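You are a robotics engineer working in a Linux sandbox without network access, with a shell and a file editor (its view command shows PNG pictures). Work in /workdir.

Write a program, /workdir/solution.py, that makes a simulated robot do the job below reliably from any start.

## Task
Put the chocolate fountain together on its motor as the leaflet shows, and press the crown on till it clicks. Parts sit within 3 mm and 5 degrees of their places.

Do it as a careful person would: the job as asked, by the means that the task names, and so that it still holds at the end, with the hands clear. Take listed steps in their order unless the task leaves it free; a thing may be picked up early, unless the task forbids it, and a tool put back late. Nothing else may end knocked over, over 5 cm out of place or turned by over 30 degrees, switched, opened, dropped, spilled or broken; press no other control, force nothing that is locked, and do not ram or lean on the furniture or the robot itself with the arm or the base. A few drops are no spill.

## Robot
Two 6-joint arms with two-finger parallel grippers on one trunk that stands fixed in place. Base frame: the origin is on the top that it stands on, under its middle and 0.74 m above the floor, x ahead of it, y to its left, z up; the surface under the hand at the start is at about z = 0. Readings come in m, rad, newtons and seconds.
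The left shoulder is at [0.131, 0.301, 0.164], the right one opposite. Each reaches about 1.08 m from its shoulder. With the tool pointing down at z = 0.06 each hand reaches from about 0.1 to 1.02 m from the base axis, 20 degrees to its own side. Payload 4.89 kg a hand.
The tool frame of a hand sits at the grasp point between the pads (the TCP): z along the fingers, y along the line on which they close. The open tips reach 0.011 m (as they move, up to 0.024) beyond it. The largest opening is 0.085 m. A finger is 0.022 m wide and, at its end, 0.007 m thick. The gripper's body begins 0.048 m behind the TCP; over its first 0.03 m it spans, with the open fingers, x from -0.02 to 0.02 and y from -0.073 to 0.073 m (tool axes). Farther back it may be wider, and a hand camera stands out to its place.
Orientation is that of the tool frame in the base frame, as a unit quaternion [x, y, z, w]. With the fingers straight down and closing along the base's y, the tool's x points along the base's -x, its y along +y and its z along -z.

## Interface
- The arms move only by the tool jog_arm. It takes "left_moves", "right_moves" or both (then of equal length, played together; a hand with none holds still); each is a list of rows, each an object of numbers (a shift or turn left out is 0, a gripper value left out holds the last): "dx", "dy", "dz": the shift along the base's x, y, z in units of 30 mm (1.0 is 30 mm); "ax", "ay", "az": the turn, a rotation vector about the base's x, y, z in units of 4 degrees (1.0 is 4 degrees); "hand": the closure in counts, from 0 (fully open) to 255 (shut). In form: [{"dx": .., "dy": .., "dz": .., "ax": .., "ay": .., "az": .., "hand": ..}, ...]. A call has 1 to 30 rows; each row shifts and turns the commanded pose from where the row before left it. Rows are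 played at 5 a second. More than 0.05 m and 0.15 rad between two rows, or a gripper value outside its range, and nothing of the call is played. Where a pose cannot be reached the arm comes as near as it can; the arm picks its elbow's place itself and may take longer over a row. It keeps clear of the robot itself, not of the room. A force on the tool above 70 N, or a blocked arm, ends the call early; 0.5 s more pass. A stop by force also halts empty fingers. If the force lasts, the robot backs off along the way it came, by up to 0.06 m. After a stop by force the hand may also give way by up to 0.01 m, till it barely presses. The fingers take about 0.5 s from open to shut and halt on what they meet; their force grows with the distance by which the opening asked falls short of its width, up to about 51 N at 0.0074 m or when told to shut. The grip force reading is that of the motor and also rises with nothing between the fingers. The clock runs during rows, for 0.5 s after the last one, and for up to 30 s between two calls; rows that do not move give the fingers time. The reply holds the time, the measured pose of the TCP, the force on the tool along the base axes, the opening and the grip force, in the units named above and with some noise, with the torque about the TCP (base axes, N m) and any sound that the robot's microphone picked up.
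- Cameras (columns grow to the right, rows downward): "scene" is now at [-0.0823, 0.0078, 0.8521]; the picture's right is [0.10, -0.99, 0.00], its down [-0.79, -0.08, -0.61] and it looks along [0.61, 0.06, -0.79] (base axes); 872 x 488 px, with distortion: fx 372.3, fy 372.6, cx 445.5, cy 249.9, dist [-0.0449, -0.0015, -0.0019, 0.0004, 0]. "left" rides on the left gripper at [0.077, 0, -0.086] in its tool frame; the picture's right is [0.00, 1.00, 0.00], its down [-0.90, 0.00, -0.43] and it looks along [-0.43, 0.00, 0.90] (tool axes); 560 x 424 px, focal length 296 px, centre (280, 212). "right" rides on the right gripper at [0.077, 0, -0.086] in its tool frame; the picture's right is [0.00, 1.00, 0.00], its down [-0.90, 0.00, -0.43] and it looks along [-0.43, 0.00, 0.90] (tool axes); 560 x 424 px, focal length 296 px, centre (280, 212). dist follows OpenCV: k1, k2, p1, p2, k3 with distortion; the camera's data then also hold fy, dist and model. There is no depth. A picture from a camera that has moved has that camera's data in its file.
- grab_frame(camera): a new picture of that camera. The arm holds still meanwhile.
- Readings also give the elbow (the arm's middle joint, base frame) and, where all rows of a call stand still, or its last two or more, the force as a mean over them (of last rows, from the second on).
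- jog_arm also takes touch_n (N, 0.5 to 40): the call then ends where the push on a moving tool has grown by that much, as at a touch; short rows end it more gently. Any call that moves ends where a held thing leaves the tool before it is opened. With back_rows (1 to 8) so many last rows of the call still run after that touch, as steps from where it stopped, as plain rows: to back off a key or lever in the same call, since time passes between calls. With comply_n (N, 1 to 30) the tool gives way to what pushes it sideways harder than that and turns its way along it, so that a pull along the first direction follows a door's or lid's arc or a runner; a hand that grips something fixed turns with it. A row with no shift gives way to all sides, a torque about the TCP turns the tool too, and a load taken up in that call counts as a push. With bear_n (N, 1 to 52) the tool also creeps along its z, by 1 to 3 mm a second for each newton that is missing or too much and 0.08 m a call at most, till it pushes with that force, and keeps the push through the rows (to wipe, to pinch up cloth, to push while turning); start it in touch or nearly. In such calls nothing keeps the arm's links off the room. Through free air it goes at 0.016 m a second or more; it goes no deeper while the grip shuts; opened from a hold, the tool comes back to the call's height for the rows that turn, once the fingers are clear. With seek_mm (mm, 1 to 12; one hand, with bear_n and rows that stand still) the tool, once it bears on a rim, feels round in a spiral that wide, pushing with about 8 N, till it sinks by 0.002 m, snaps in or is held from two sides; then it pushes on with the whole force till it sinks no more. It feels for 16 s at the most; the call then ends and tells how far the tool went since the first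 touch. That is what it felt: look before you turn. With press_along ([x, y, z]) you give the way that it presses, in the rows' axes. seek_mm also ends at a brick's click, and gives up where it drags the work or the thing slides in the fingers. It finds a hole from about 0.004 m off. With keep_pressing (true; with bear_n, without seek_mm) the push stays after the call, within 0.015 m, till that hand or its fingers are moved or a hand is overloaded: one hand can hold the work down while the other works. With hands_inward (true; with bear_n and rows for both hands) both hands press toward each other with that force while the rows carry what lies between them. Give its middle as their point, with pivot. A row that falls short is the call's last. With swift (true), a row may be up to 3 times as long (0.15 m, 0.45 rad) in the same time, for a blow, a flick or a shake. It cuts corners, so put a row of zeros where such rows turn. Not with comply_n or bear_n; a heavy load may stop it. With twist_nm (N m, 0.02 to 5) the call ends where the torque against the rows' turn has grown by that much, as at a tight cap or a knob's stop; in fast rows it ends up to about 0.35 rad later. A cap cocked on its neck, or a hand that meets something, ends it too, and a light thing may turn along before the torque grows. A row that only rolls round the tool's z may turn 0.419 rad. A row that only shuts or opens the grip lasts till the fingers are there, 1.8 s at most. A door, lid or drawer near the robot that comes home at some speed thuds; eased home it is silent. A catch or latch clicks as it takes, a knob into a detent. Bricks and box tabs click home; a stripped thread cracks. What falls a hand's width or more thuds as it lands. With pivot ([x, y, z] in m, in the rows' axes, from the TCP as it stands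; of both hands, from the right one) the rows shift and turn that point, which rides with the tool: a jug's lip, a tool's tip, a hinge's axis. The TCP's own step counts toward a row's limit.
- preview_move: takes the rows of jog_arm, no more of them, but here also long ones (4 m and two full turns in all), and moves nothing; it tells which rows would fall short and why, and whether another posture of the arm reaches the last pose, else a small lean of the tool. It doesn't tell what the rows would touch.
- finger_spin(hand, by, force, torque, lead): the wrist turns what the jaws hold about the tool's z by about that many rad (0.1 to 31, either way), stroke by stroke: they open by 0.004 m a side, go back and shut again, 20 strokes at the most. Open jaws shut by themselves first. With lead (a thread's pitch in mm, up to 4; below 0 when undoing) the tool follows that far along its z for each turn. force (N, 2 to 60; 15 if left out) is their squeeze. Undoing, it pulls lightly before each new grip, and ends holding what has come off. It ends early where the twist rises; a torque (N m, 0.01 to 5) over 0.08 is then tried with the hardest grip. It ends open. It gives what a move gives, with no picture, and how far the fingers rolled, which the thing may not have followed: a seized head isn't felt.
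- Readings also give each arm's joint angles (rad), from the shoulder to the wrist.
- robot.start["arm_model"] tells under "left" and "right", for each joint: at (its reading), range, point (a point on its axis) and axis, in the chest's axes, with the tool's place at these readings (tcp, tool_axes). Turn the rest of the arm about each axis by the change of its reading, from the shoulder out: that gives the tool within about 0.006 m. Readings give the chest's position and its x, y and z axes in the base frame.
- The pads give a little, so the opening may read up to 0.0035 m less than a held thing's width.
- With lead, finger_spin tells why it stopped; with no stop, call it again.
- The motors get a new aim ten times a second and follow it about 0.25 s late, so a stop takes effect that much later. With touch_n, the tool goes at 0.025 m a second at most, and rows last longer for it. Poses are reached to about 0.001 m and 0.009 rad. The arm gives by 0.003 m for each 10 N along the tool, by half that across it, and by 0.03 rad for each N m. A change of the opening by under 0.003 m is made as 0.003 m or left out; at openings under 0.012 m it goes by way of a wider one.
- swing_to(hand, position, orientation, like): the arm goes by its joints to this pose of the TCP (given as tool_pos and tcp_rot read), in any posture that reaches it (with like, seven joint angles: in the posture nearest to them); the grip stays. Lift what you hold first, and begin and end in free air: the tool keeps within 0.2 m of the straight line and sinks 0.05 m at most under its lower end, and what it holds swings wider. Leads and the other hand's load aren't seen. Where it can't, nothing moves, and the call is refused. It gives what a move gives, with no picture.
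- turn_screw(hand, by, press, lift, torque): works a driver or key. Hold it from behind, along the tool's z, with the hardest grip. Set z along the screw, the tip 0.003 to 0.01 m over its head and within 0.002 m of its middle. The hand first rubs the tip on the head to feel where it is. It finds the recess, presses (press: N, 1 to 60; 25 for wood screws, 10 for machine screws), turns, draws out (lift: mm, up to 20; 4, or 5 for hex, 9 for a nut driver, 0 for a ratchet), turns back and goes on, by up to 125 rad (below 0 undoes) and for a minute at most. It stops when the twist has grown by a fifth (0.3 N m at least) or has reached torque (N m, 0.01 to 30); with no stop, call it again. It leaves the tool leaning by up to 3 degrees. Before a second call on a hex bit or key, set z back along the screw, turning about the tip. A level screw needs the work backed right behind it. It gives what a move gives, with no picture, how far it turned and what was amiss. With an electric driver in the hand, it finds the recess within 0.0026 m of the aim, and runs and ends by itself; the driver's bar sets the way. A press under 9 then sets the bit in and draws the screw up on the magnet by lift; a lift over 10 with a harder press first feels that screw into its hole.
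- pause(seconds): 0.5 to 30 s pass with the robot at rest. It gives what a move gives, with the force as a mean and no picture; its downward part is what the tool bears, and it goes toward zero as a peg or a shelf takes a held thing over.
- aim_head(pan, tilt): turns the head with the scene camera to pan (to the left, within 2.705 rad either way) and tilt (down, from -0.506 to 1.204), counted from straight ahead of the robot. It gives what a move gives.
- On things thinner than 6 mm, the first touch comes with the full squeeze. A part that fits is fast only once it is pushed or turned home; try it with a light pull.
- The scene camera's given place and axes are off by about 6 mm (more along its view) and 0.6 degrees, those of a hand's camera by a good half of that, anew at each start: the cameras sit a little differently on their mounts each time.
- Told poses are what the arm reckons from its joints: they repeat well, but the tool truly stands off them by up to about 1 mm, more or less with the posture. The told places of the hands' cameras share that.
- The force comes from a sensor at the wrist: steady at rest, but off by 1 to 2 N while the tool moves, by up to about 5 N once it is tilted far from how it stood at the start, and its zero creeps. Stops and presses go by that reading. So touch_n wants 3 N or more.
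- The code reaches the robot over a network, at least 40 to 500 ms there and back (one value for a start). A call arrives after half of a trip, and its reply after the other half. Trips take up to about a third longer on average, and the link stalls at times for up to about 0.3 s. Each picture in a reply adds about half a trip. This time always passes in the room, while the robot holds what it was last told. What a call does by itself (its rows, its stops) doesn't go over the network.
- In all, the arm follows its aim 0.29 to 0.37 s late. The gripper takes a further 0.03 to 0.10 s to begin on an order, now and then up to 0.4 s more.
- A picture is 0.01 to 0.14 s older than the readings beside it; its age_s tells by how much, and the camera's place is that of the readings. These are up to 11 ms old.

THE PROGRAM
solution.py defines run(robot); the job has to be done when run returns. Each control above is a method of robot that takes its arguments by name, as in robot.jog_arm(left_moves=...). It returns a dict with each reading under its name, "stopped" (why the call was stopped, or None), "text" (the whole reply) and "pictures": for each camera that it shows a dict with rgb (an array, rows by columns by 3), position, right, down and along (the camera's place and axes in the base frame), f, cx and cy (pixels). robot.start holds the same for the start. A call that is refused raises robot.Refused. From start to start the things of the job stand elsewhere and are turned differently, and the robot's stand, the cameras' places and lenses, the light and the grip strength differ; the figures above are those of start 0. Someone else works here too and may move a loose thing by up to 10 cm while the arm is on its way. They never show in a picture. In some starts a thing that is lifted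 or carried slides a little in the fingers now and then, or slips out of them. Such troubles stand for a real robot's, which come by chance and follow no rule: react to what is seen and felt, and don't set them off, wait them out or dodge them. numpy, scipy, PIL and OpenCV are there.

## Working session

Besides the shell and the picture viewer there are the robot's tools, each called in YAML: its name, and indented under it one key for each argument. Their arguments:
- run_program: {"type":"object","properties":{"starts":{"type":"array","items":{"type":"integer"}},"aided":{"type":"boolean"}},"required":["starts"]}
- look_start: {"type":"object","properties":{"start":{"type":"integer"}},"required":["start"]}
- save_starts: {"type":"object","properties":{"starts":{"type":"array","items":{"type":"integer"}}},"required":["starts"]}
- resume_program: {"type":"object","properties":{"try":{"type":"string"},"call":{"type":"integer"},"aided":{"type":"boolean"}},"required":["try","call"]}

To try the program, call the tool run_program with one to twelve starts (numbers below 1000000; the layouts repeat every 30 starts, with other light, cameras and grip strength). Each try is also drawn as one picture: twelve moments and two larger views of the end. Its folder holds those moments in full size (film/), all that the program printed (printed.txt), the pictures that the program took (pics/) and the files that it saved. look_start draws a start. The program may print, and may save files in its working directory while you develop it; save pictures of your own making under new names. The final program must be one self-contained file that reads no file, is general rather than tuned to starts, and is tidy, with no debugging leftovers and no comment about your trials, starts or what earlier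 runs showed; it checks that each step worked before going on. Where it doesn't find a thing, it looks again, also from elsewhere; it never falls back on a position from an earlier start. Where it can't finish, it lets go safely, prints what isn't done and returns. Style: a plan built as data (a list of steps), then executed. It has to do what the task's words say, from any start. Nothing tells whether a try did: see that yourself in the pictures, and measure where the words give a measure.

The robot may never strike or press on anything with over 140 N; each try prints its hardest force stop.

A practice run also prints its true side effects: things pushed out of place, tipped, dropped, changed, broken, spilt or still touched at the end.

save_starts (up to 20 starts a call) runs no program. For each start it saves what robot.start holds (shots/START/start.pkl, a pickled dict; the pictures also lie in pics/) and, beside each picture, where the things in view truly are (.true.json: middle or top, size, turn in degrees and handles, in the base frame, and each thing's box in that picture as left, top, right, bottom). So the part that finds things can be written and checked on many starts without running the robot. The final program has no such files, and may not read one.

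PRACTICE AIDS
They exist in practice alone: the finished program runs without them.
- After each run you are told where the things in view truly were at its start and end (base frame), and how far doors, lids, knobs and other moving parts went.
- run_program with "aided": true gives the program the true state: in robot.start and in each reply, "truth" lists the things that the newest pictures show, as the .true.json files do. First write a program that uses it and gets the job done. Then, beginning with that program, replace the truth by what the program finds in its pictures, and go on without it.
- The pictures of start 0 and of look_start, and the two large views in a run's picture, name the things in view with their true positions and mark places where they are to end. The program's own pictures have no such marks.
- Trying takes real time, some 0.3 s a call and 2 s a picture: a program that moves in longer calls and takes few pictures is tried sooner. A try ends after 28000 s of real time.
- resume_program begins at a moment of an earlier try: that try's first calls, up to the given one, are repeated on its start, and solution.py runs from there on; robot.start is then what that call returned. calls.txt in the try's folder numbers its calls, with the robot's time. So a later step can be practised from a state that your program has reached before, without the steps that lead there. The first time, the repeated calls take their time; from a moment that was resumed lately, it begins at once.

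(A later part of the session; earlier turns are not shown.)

View /workdir/runs/002_start1/pics/000_scene.png

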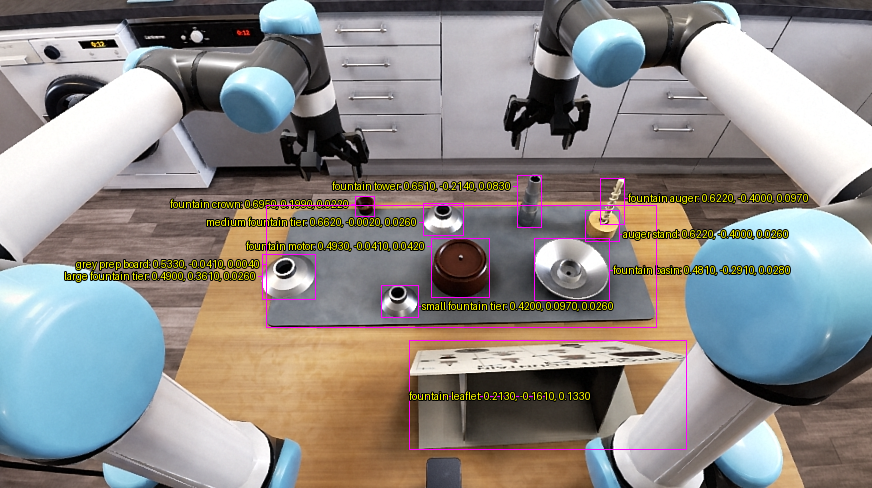

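```bash
cd /workdir; cat > tab.py <<'E'
import json,pickle
for s in range(40):
    T={}
    for c in ['scene','left','right']:
        for t in json.load(open(f'shots/{s}/pics/000_{c}.true.json'))['things']: T[t['name']]=t
    d=pickle.load(open(f'shots/{s}/start.pkl','rb'))
    print(s,' '.join(f"{n.replace('fountain','').replace(' ','')[:6]}({t['centre'][0]:.3f},{t['centre'][1]:.3f})" for n,t in T.items()))
    print('    sizes',[ (t['size'][0],t['size'][2]) for t in T.values()], 'yaws',[t['yaw'] for t in T.values()])
E
python3 tab.py
python3 - <<'E'
import pickle,cv2,numpy as np
for k in range(3):
    ims=[pickle.load(open(f'/workdir/shots/{s}/start.pkl','rb'))['pictures']['scene']['rgb'] for s in range(k*10,k*10+10)]
    ims=[cv2.resize(i[120:470,130:760],None,fx=1,fy=1) for i in ims]
    ims+= [np.zeros_like(ims[0])]*2
    m=np.vstack([np.hstack(ims[i*3:i*3+3]) for i in range(4)])
    cv2.imwrite(f'/workdir/pics/m{k}.png',m[...,::-1])
E
```

```text
0 motor(0.500,0.070) basin(0.486,-0.180) tower(0.659,0.033) auger(0.626,-0.290) larget(0.511,0.430) medium(0.649,0.210) smallt(0.402,0.212) crown(0.687,0.423) greypr(0.540,0.070) leafle(0.229,-0.094) augers(0.626,-0.290)
    sizes [(0.136, 0.068), (0.168, 0.04), (0.043, 0.15), (0.019, 0.17), (0.124, 0.036), (0.102, 0.036), (0.082, 0.036), (0.048, 0.028), (0.86, 0.008), (0.42, 0.265), (0.072, 0.036)] yaws [90.0, 90.0, 93.0, 90.0, 73.0, 168.0, 66.0, -119.0, 90.0, 90.0, 90.0]
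1 motor(0.493,-0.041) basin(0.481,-0.291) tower(0.651,-0.214) auger(0.622,-0.400) larget(0.490,0.361) medium(0.662,-0.002) smallt(0.420,0.097) crown(0.695,0.199) greypr(0.533,-0.041) augers(0.622,-0.400) leafle(0.213,-0.161)
    sizes [(0.136, 0.068), (0.168, 0.04), (0.043, 0.15), (0.019, 0.17), (0.124, 0.036), (0.102, 0.036), (0.082, 0.036), (0.048, 0.028), (0.86, 0.008), (0.072, 0.036), (0.42, 0.265)] yaws [91.0, 91.0, 117.0, 91.0, -82.0, -57.0, -137.0, -83.0, 91.0, 91.0, 92.0]
2 motor(0.543,0.039) basin(0.472,-0.215) tower(0.674,-0.077) auger(0.610,-0.328) larget(0.478,0.401) medium(0.656,0.253) smallt(0.376,0.241) crown(0.701,0.389) greypr(0.532,0.034) augers(0.610,-0.328) leafle(0.219,-0.095)
    sizes [(0.136, 0.068), (0.168, 0.04), (0.043, 0.15), (0.019, 0.17), (0.124, 0.036), (0.102, 0.036), (0.082, 0.036), (0.048, 0.028), (0.86, 0.008), (0.072, 0.036), (0.42, 0.265)] yaws [14.0, 89.0, -79.0, 89.0, -136.0, 162.0, -81.0, 134.0, 89.0, 89.0, 89.0]
3 motor(0.477,-0.022) basin(0.470,-0.241) tower(0.635,0.050) auger(0.625,-0.360) larget(0.617,0.421) medium(0.659,0.187) smallt(0.458,0.254) crown(0.475,0.372) greypr(0.540,0.000) augers(0.625,-0.360) leafle(0.242,-0.270)
    sizes [(0.136, 0.068), (0.168, 0.04), (0.043, 0.15), (0.019, 0.17), (0.124, 0.036), (0.102, 0.036), (0.082, 0.036), (0.048, 0.028), (0.86, 0.008), (0.072, 0.036), (0.42, 0.265)] yaws [147.0, -4.0, 147.0, 90.0, -179.0, -154.0, 118.0, 150.0, 90.0, 90.0, 90.0]
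4 motor(0.575,0.028) basin(0.481,-0.210) tower(0.701,0.077) auger(0.620,-0.321) larget(0.483,0.370) medium(0.643,0.248) smallt(0.421,0.188) crown(0.584,0.384) greypr(0.539,0.039) augers(0.620,-0.321) leafle(0.229,-0.117)
    sizes [(0.136, 0.068), (0.168, 0.04), (0.043, 0.15), (0.019, 0.17), (0.124, 0.036), (0.102, 0.036), (0.082, 0.036), (0.048, 0.028), (0.86, 0.008), (0.072, 0.036), (0.42, 0.265)] yaws [86.0, 89.0, -51.0, 89.0, 89.0, -68.0, 114.0, 3.0, 89.0, 89.0, 90.0]
5 motor(0.608,-0.003) basin(0.473,-0.199) tower(0.640,-0.138) auger(0.611,-0.312) larget(0.455,0.463) medium(0.640,0.230) smallt(0.389,0.180) crown(0.626,0.451) greypr(0.534,0.049) augers(0.611,-0.312) leafle(0.210,-0.133)
    sizes [(0.136, 0.068), (0.168, 0.04), (0.043, 0.15), (0.019, 0.17), (0.124, 0.036), (0.102, 0.036), (0.082, 0.036), (0.048, 0.028), (0.86, 0.008), (0.072, 0.036), (0.42, 0.265)] yaws [160.0, 89.0, -111.0, 89.0, 108.0, -46.0, 94.0, 57.0, 89.0, 89.0, 95.0]
6 motor(0.585,0.057) basin(0.476,-0.316) tower(0.705,-0.001) auger(0.625,-0.310) larget(0.447,0.461) medium(0.501,0.241) smallt(0.379,0.189) crown(0.588,0.384) greypr(0.540,0.050) augers(0.625,-0.310) leafle(0.198,-0.032)
    sizes [(0.136, 0.068), (0.168, 0.04), (0.043, 0.15), (0.019, 0.17), (0.124, 0.036), (0.102, 0.036), (0.082, 0.036), (0.048, 0.028), (0.86, 0.008), (0.072, 0.036), (0.42, 0.265)] yaws [80.0, 13.0, 113.0, 90.0, 81.0, 92.0, 22.0, 75.0, 90.0, 90.0, 90.0]
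7 motor(0.526,0.040) basin(0.475,-0.195) tower(0.657,0.058) auger(0.615,-0.305) larget(0.464,0.462) medium(0.616,0.267) smallt(0.374,0.328) crown(0.501,0.214) greypr(0.529,0.055) augers(0.615,-0.305) leafle(0.205,-0.145)
    sizes [(0.136, 0.068), (0.168, 0.04), (0.043, 0.15), (0.019, 0.17), (0.124, 0.036), (0.102, 0.036), (0.082, 0.036), (0.048, 0.028), (0.86, 0.008), (0.072, 0.036), (0.42, 0.265)] yaws [105.0, 90.0, 5.0, 90.0, 91.0, 148.0, -60.0, -146.0, 90.0, 90.0, 83.0]
8 motor(0.491,-0.019) basin(0.480,-0.218) tower(0.693,-0.150) auger(0.619,-0.330) larget(0.481,0.362) medium(0.675,0.349) smallt(0.417,0.136) crown(0.670,0.098) augers(0.619,-0.330) greypr(0.538,0.031) leafle(0.214,-0.050)
    sizes [(0.136, 0.068), (0.168, 0.04), (0.043, 0.15), (0.019, 0.17), (0.124, 0.036), (0.102, 0.036), (0.082, 0.036), (0.048, 0.028), (0.072, 0.036), (0.86, 0.008), (0.42, 0.265)] yaws [98.0, 89.0, -20.0, 89.0, 89.0, -10.0, 43.0, -52.0, 89.0, 89.0, 85.0]
9 motor(0.475,-0.010) basin(0.484,-0.209) tower(0.529,-0.356) auger(0.625,-0.310) larget(0.511,0.410) medium(0.574,0.210) smallt(0.419,0.230) crown(0.648,0.399) augers(0.625,-0.310) greypr(0.540,0.050) leafle(0.223,-0.014)
    sizes [(0.136, 0.068), (0.168, 0.04), (0.043, 0.15), (0.019, 0.17), (0.124, 0.036), (0.102, 0.036), (0.082, 0.036), (0.048, 0.028), (0.072, 0.036), (0.86, 0.008), (0.42, 0.265)] yaws [-16.0, 90.0, 23.0, 90.0, 90.0, -177.0, 81.0, -178.0, 90.0, 90.0, 99.0]
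10 motor(0.489,0.039) basin(0.470,-0.158) tower(0.635,-0.052) auger(0.609,-0.323) larget(0.477,0.408) medium(0.595,0.194) smallt(0.414,0.211) crown(0.640,0.332) greypr(0.529,0.039) augers(0.609,-0.323) leafle(0.205,-0.084)
    sizes [(0.136, 0.068), (0.168, 0.04), (0.043, 0.15), (0.019, 0.17), (0.124, 0.036), (0.102, 0.036), (0.082, 0.036), (0.048, 0.028), (0.86, 0.008), (0.072, 0.036), (0.42, 0.265)] yaws [89.0, 180.0, 120.0, 89.0, -92.0, -160.0, -112.0, 165.0, 89.0, 89.0, 87.0]
11 motor(0.480,0.026) basin(0.473,-0.194) tower(0.683,-0.203) auger(0.615,-0.301) larget(0.537,0.483) medium(0.628,0.321) smallt(0.363,0.340) crown(0.655,0.119) greypr(0.523,0.057) augers(0.615,-0.301) leafle(0.209,-0.081)
    sizes [(0.136, 0.068), (0.168, 0.04), (0.043, 0.15), (0.019, 0.17), (0.124, 0.036), (0.102, 0.036), (0.082, 0.036), (0.048, 0.028), (0.86, 0.008), (0.072, 0.036), (0.42, 0.265)] yaws [-59.0, 91.0, -13.0, 91.0, 172.0, 163.0, -143.0, -70.0, 91.0, 91.0, 96.0]
12 motor(0.528,-0.076) basin(0.483,-0.267) tower(0.624,0.070) auger(0.622,-0.378) larget(0.483,0.313) medium(0.640,0.242) smallt(0.467,0.094) crown(0.585,0.369) greypr(0.540,-0.017) leafle(0.230,-0.164) augers(0.622,-0.378)
    sizes [(0.136, 0.068), (0.168, 0.04), (0.043, 0.15), (0.019, 0.17), (0.124, 0.036), (0.102, 0.036), (0.082, 0.036), (0.048, 0.028), (0.86, 0.008), (0.42, 0.265), (0.072, 0.036)] yaws [152.0, 90.0, -8.0, 90.0, 90.0, -5.0, -4.0, -171.0, 90.0, 86.0, 90.0]
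13 motor(0.491,0.011) basin(0.487,-0.208) tower(0.670,0.094) auger(0.627,-0.318) larget(0.482,0.372) medium(0.602,0.218) smallt(0.400,0.193) crown(0.584,0.330) greypr(0.542,0.042) augers(0.627,-0.318) leafle(0.208,-0.141)
    sizes [(0.136, 0.068), (0.168, 0.04), (0.043, 0.15), (0.019, 0.17), (0.124, 0.036), (0.102, 0.036), (0.082, 0.036), (0.048, 0.028), (0.86, 0.008), (0.072, 0.036), (0.42, 0.265)] yaws [-29.0, 90.0, -180.0, 90.0, 90.0, -103.0, -164.0, -2.0, 90.0, 90.0, 94.0]
14 motor(0.488,-0.019) basin(0.485,-0.203) tower(0.673,-0.174) auger(0.624,-0.314) larget(0.483,0.457) medium(0.679,0.116) smallt(0.381,0.219) crown(0.682,0.326) greypr(0.540,0.047) augers(0.624,-0.314) leafle(0.187,-0.053)
    sizes [(0.136, 0.068), (0.168, 0.04), (0.043, 0.15), (0.019, 0.17), (0.124, 0.036), (0.102, 0.036), (0.082, 0.036), (0.048, 0.028), (0.86, 0.008), (0.072, 0.036), (0.42, 0.265)] yaws [-106.0, 90.0, -116.0, 90.0, 15.0, -86.0, 74.0, -160.0, 90.0, 90.0, 90.0]
15 motor(0.658,-0.022) basin(0.483,-0.280) tower(0.612,-0.218) auger(0.622,-0.391) larget(0.483,0.300) medium(0.668,0.159) smallt(0.381,0.140) crown(0.619,0.341) augers(0.622,-0.391) greypr(0.540,-0.030) leafle(0.238,-0.182)
    sizes [(0.136, 0.068), (0.168, 0.04), (0.043, 0.15), (0.019, 0.17), (0.124, 0.036), (0.102, 0.036), (0.082, 0.036), (0.048, 0.028), (0.072, 0.036), (0.86, 0.008), (0.42, 0.265)] yaws [-86.0, 90.0, -12.0, 90.0, 90.0, 103.0, -108.0, -148.0, 90.0, 90.0, 86.0]
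16 motor(0.477,0.001) basin(0.485,-0.200) tower(0.637,0.006) auger(0.625,-0.310) larget(0.474,0.466) medium(0.653,0.308) smallt(0.406,0.192) crown(0.699,0.416) greypr(0.540,0.050) augers(0.625,-0.310) leafle(0.214,-0.105)
    sizes [(0.136, 0.068), (0.168, 0.04), (0.043, 0.15), (0.019, 0.17), (0.124, 0.036), (0.102, 0.036), (0.082, 0.036), (0.048, 0.028), (0.86, 0.008), (0.072, 0.036), (0.42, 0.265)] yaws [-168.0, 90.0, -144.0, 90.0, -21.0, 66.0, -178.0, 1.0, 90.0, 90.0, 85.0]
17 motor(0.493,0.031) basin(0.485,-0.200) tower(0.534,-0.346) auger(0.625,-0.310) larget(0.480,0.380) medium(0.564,0.216) smallt(0.418,0.247) crown(0.592,0.400) leafle(0.193,-0.135) greypr(0.540,0.050) augers(0.625,-0.310)
    sizes [(0.136, 0.068), (0.168, 0.04), (0.043, 0.15), (0.019, 0.17), (0.124, 0.036), (0.102, 0.036), (0.082, 0.036), (0.048, 0.028), (0.42, 0.265), (0.86, 0.008), (0.072, 0.036)] yaws [-80.0, 90.0, 93.0, 90.0, 90.0, 43.0, 157.0, -162.0, 86.0, 90.0, 90.0]
18 motor(0.472,0.039) basin(0.485,-0.200) tower(0.699,0.148) auger(0.625,-0.310) larget(0.463,0.477) medium(0.628,0.376) smallt(0.371,0.212) crown(0.497,0.192) leafle(0.188,-0.132) greypr(0.540,0.050)
    sizes [(0.136, 0.068), (0.168, 0.04), (0.043, 0.15), (0.019, 0.17), (0.124, 0.036), (0.102, 0.036), (0.082, 0.036), (0.048, 0.028), (0.42, 0.265), (0.86, 0.008)] yaws [34.0, 90.0, 13.0, 90.0, 15.0, 176.0, -136.0, -82.0, 89.0, 90.0]
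19 motor(0.560,0.010) basin(0.438,-0.249) tower(0.584,-0.219) auger(0.579,-0.358) larget(0.458,0.420) medium(0.592,0.207) smallt(0.387,-0.003) crown(0.625,0.364) leafle(0.178,-0.115) greypr(0.491,0.001) augers(0.579,-0.358)
    sizes [(0.136, 0.068), (0.168, 0.04), (0.043, 0.15), (0.019, 0.17), (0.124, 0.036), (0.102, 0.036), (0.082, 0.036), (0.048, 0.028), (0.42, 0.265), (0.86, 0.008), (0.072, 0.036)] yaws [-100.0, 90.0, -105.0, 90.0, -72.0, -103.0, -96.0, -44.0, 89.0, 90.0, 90.0]
20 motor(0.472,0.025) basin(0.471,-0.175) tower(0.690,-0.128) auger(0.613,-0.282) larget(0.501,0.448) medium(0.654,0.110) smallt(0.413,0.271) crown(0.632,0.433) greypr(0.521,0.076) augers(0.613,-0.282) leafle(0.220,0.028)
    sizes [(0.136, 0.068), (0.168, 0.04), (0.043, 0.15), (0.019, 0.17), (0.124, 0.036), (0.102, 0.036), (0.082, 0.036), (0.048, 0.028), (0.86, 0.008), (0.072, 0.036), (0.42, 0.265)] yaws [87.0, 91.0, 96.0, 91.0, 25.0, -64.0, -16.0, 86.0, 91.0, 91.0, 93.0]
21 motor(0.514,0.028) basin(0.485,-0.200) tower(0.537,-0.337) auger(0.625,-0.310) larget(0.442,0.470) medium(0.673,0.181) smallt(0.437,0.196) crown(0.635,0.425) augers(0.625,-0.310) greypr(0.540,0.050) leafle(0.208,-0.044)
    sizes [(0.136, 0.068), (0.168, 0.04), (0.043, 0.15), (0.019, 0.17), (0.124, 0.036), (0.102, 0.036), (0.082, 0.036), (0.048, 0.028), (0.072, 0.036), (0.86, 0.008), (0.42, 0.265)] yaws [-83.0, 90.0, -167.0, 90.0, 18.0, 85.0, -155.0, 43.0, 90.0, 90.0, 101.0]
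22 motor(0.573,0.088) basin(0.479,-0.182) tower(0.473,-0.058) auger(0.619,-0.292) larget(0.479,0.425) medium(0.549,0.265) smallt(0.385,0.161) crown(0.612,0.441) leafle(0.191,-0.076) greypr(0.534,0.068) augers(0.619,-0.292)
    sizes [(0.136, 0.068), (0.168, 0.04), (0.043, 0.15), (0.019, 0.17), (0.124, 0.036), (0.102, 0.036), (0.082, 0.036), (0.048, 0.028), (0.42, 0.265), (0.86, 0.008), (0.072, 0.036)] yaws [30.0, 90.0, 107.0, 90.0, 156.0, 67.0, 64.0, 113.0, 91.0, 90.0, 90.0]
23 motor(0.537,-0.004) basin(0.485,-0.224) tower(0.708,-0.213) auger(0.626,-0.334) larget(0.475,0.442) medium(0.660,0.196) smallt(0.402,0.243) crown(0.609,0.442) augers(0.626,-0.334) greypr(0.539,0.026) leafle(0.235,-0.126)
    sizes [(0.136, 0.068), (0.168, 0.04), (0.043, 0.15), (0.019, 0.17), (0.124, 0.036), (0.102, 0.036), (0.082, 0.036), (0.048, 0.028), (0.072, 0.036), (0.86, 0.008), (0.42, 0.265)] yaws [60.0, 90.0, 30.0, 90.0, -77.0, 50.0, -9.0, -31.0, 90.0, 90.0, 88.0]
24 motor(0.616,-0.096) basin(0.471,-0.321) tower(0.651,-0.329) auger(0.616,-0.478) larget(0.489,0.285) medium(0.658,0.063) smallt(0.425,-0.116) crown(0.652,0.266) greypr(0.535,-0.118) leafle(0.212,-0.132) augers(0.616,-0.478)
    sizes [(0.136, 0.068), (0.168, 0.04), (0.043, 0.15), (0.019, 0.17), (0.124, 0.036), (0.102, 0.036), (0.082, 0.036), (0.048, 0.028), (0.86, 0.008), (0.42, 0.265), (0.072, 0.036)] yaws [2.0, -171.0, 148.0, 89.0, 117.0, -74.0, 165.0, 132.0, 89.0, 96.0, 89.0]
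25 motor(0.481,0.000) basin(0.485,-0.200) tower(0.621,-0.176) auger(0.626,-0.309) larget(0.474,0.380) medium(0.607,0.351) smallt(0.460,0.229) crown(0.645,0.086) leafle(0.212,-0.099) greypr(0.537,0.050) augers(0.626,-0.309)
    sizes [(0.136, 0.068), (0.168, 0.04), (0.043, 0.15), (0.019, 0.17), (0.124, 0.036), (0.102, 0.036), (0.082, 0.036), (0.048, 0.028), (0.42, 0.265), (0.86, 0.008), (0.072, 0.036)] yaws [-142.0, 91.0, -122.0, 91.0, 91.0, -96.0, 91.0, -143.0, 100.0, 91.0, 91.0]
26 motor(0.404,0.030) basin(0.538,-0.109) tower(0.540,0.077) auger(0.694,-0.171) larget(0.148,0.278) medium(0.325,0.226) smallt(0.159,0.028) crown(0.231,0.119) augers(0.694,-0.171) greypr(0.380,0.024)
    sizes [(0.136, 0.068), (0.168, 0.04), (0.043, 0.15), (0.019, 0.17), (0.124, 0.036), (0.102, 0.036), (0.082, 0.036), (0.048, 0.028), (0.072, 0.036), (0.86, 0.008)] yaws [-64.0, -46.0, 135.0, 135.0, -74.0, -123.0, 69.0, 39.0, 135.0, 135.0]
27 motor(0.529,0.023) basin(0.474,-0.258) tower(0.600,-0.261) auger(0.614,-0.367) larget(0.473,0.368) medium(0.604,0.183) smallt(0.365,0.133) crown(0.656,0.315) greypr(0.529,-0.008) augers(0.614,-0.367)
    sizes [(0.136, 0.068), (0.168, 0.04), (0.043, 0.15), (0.019, 0.17), (0.124, 0.036), (0.102, 0.036), (0.082, 0.036), (0.048, 0.028), (0.86, 0.008), (0.072, 0.036)] yaws [1.0, 90.0, 113.0, 90.0, -118.0, 90.0, -148.0, -101.0, 90.0, 90.0]
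28 motor(0.599,0.100) basin(0.486,-0.125) tower(0.520,-0.266) auger(0.611,-0.271) larget(0.533,0.461) medium(0.636,0.287) smallt(0.425,0.162) crown(0.661,0.484) leafle(0.192,-0.124) greypr(0.532,0.090) augers(0.611,-0.271)
    sizes [(0.136, 0.068), (0.168, 0.04), (0.043, 0.15), (0.019, 0.17), (0.124, 0.036), (0.102, 0.036), (0.082, 0.036), (0.048, 0.028), (0.42, 0.265), (0.86, 0.008), (0.072, 0.036)] yaws [128.0, -92.0, 132.0, 89.0, 174.0, 8.0, 91.0, -20.0, 84.0, 89.0, 89.0]
29 motor(0.631,0.089) basin(0.483,-0.167) tower(0.639,-0.155) auger(0.625,-0.274) larget(0.631,0.469) medium(0.606,0.275) smallt(0.356,0.216) crown(0.494,0.245) augers(0.625,-0.274) greypr(0.534,0.084) leafle(0.205,-0.102)
    sizes [(0.136, 0.068), (0.168, 0.04), (0.043, 0.15), (0.019, 0.17), (0.124, 0.036), (0.102, 0.036), (0.082, 0.036), (0.048, 0.028), (0.072, 0.036), (0.86, 0.008), (0.42, 0.265)] yaws [25.0, 91.0, -130.0, 91.0, 150.0, 91.0, -104.0, -35.0, 91.0, 91.0, 98.0]
30 motor(0.500,0.070) basin(0.486,-0.180) tower(0.659,0.033) auger(0.626,-0.290) larget(0.511,0.430) medium(0.649,0.210) smallt(0.402,0.212) crown(0.687,0.423) greypr(0.540,0.070) augers(0.626,-0.290) leafle(0.229,-0.094)
    sizes [(0.136, 0.068), (0.168, 0.04), (0.043, 0.15), (0.019, 0.17), (0.124, 0.036), (0.102, 0.036), (0.082, 0.036), (0.048, 0.028), (0.86, 0.008), (0.072, 0.036), (0.42, 0.265)] yaws [90.0, 90.0, 93.0, 90.0, 73.0, 168.0, 66.0, -119.0, 90.0, 90.0, 90.0]
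31 motor(0.493,-0.041) basin(0.481,-0.291) tower(0.651,-0.214) auger(0.622,-0.400) larget(0.490,0.361) medium(0.662,-0.002) smallt(0.420,0.097) crown(0.695,0.199) leafle(0.213,-0.161) greypr(0.533,-0.041)
    sizes [(0.136, 0.068), (0.168, 0.04), (0.043, 0.15), (0.019, 0.17), (0.124, 0.036), (0.102, 0.036), (0.082, 0.036), (0.048, 0.028), (0.42, 0.265), (0.86, 0.008)] yaws [91.0, 91.0, 117.0, 91.0, -82.0, -57.0, -137.0, -83.0, 92.0, 91.0]
32 motor(0.543,0.039) basin(0.472,-0.215) tower(0.674,-0.077) auger(0.610,-0.328) larget(0.478,0.401) medium(0.656,0.253) smallt(0.376,0.241) crown(0.701,0.389) leafle(0.219,-0.095) greypr(0.532,0.034) augers(0.610,-0.328)
    sizes [(0.136, 0.068), (0.168, 0.04), (0.043, 0.15), (0.019, 0.17), (0.124, 0.036), (0.102, 0.036), (0.082, 0.036), (0.048, 0.028), (0.42, 0.265), (0.86, 0.008), (0.072, 0.036)] yaws [14.0, 89.0, -79.0, 89.0, -136.0, 162.0, -81.0, 134.0, 89.0, 89.0, 89.0]
33 motor(0.477,-0.022) basin(0.470,-0.241) tower(0.635,0.050) auger(0.625,-0.360) larget(0.617,0.421) medium(0.659,0.187) smallt(0.458,0.254) crown(0.475,0.372) greypr(0.540,0.000) augers(0.625,-0.360) leafle(0.242,-0.270)
    sizes [(0.136, 0.068), (0.168, 0.04), (0.043, 0.15), (0.019, 0.17), (0.124, 0.036), (0.102, 0.036), (0.082, 0.036), (0.048, 0.028), (0.86, 0.008), (0.072, 0.036), (0.42, 0.265)] yaws [147.0, -4.0, 147.0, 90.0, -179.0, -154.0, 118.0, 150.0, 90.0, 90.0, 90.0]
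34 motor(0.575,0.028) basin(0.481,-0.210) tower(0.701,0.077) auger(0.620,-0.321) larget(0.483,0.370) medium(0.643,0.248) smallt(0.421,0.188) crown(0.584,0.384) greypr(0.539,0.039) augers(0.620,-0.321) leafle(0.229,-0.117)
    sizes [(0.136, 0.068), (0.168, 0.04), (0.043, 0.15), (0.019, 0.17), (0.124, 0.036), (0.102, 0.036), (0.082, 0.036), (0.048, 0.028), (0.86, 0.008), (0.072, 0.036), (0.42, 0.265)] yaws [86.0, 89.0, -51.0, 89.0, 89.0, -68.0, 114.0, 3.0, 89.0, 89.0, 90.0]
35 motor(0.608,-0.003) basin(0.473,-0.199) tower(0.640,-0.138) auger(0.611,-0.312) larget(0.455,0.463) medium(0.640,0.230) smallt(0.389,0.180) crown(0.626,0.451) greypr(0.534,0.049) augers(0.611,-0.312) leafle(0.210,-0.133)
    sizes [(0.136, 0.068), (0.168, 0.04), (0.043, 0.15), (0.019, 0.17), (0.124, 0.036), (0.102, 0.036), (0.082, 0.036), (0.048, 0.028), (0.86, 0.008), (0.072, 0.036), (0.42, 0.265)] yaws [160.0, 89.0, -111.0, 89.0, 108.0, -46.0, 94.0, 57.0, 89.0, 89.0, 95.0]
36 motor(0.585,0.057) basin(0.476,-0.316) tower(0.705,-0.001) auger(0.625,-0.310) larget(0.447,0.461) medium(0.501,0.241) smallt(0.379,0.189) crown(0.588,0.384) greypr(0.540,0.050) leafle(0.198,-0.032)
    sizes [(0.136, 0.068), (0.168, 0.04), (0.043, 0.15), (0.019, 0.17), (0.124, 0.036), (0.102, 0.036), (0.082, 0.036), (0.048, 0.028), (0.86, 0.008), (0.42, 0.265)] yaws [80.0, 13.0, 113.0, 90.0, 81.0, 92.0, 22.0, 75.0, 90.0, 90.0]
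37 motor(0.526,0.040) basin(0.475,-0.195) tower(0.657,0.058) auger(0.615,-0.305) larget(0.464,0.462) medium(0.616,0.267) smallt(0.374,0.328) crown(0.501,0.214) greypr(0.529,0.055) augers(0.615,-0.305) leafle(0.205,-0.145)
    sizes [(0.136, 0.068), (0.168, 0.04), (0.043, 0.15), (0.019, 0.17), (0.124, 0.036), (0.102, 0.036), (0.082, 0.036), (0.048, 0.028), (0.86, 0.008), (0.072, 0.036), (0.42, 0.265)] yaws [105.0, 90.0, 5.0, 90.0, 91.0, 148.0, -60.0, -146.0, 90.0, 90.0, 83.0]
38 motor(0.491,-0.019) basin(0.480,-0.218) tower(0.693,-0.150) auger(0.619,-0.330) larget(0.481,0.362) medium(0.675,0.349) smallt(0.417,0.136) crown(0.670,0.098) augers(0.619,-0.330) greypr(0.538,0.031) leafle(0.214,-0.050)
    sizes [(0.136, 0.068), (0.168, 0.04), (0.043, 0.15), (0.019, 0.17), (0.124, 0.036), (0.102, 0.036), (0.082, 0.036), (0.048, 0.028), (0.072, 0.036), (0.86, 0.008), (0.42, 0.265)] yaws [98.0, 89.0, -20.0, 89.0, 89.0, -10.0, 43.0, -52.0, 89.0, 89.0, 85.0]
39 motor(0.475,-0.010) basin(0.484,-0.209) tower(0.529,-0.356) auger(0.625,-0.310) larget(0.511,0.410) medium(0.574,0.210) smallt(0.419,0.230) crown(0.648,0.399) augers(0.625,-0.310) greypr(0.540,0.050)
    sizes [(0.136, 0.068), (0.168, 0.04), (0.043, 0.15), (0.019, 0.17), (0.124, 0.036), (0.102, 0.036), (0.082, 0.036), (0.048, 0.028), (0.072, 0.036), (0.86, 0.008)] yaws [-16.0, 90.0, 23.0, 90.0, 90.0, -177.0, 81.0, -178.0, 90.0, 90.0]
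```

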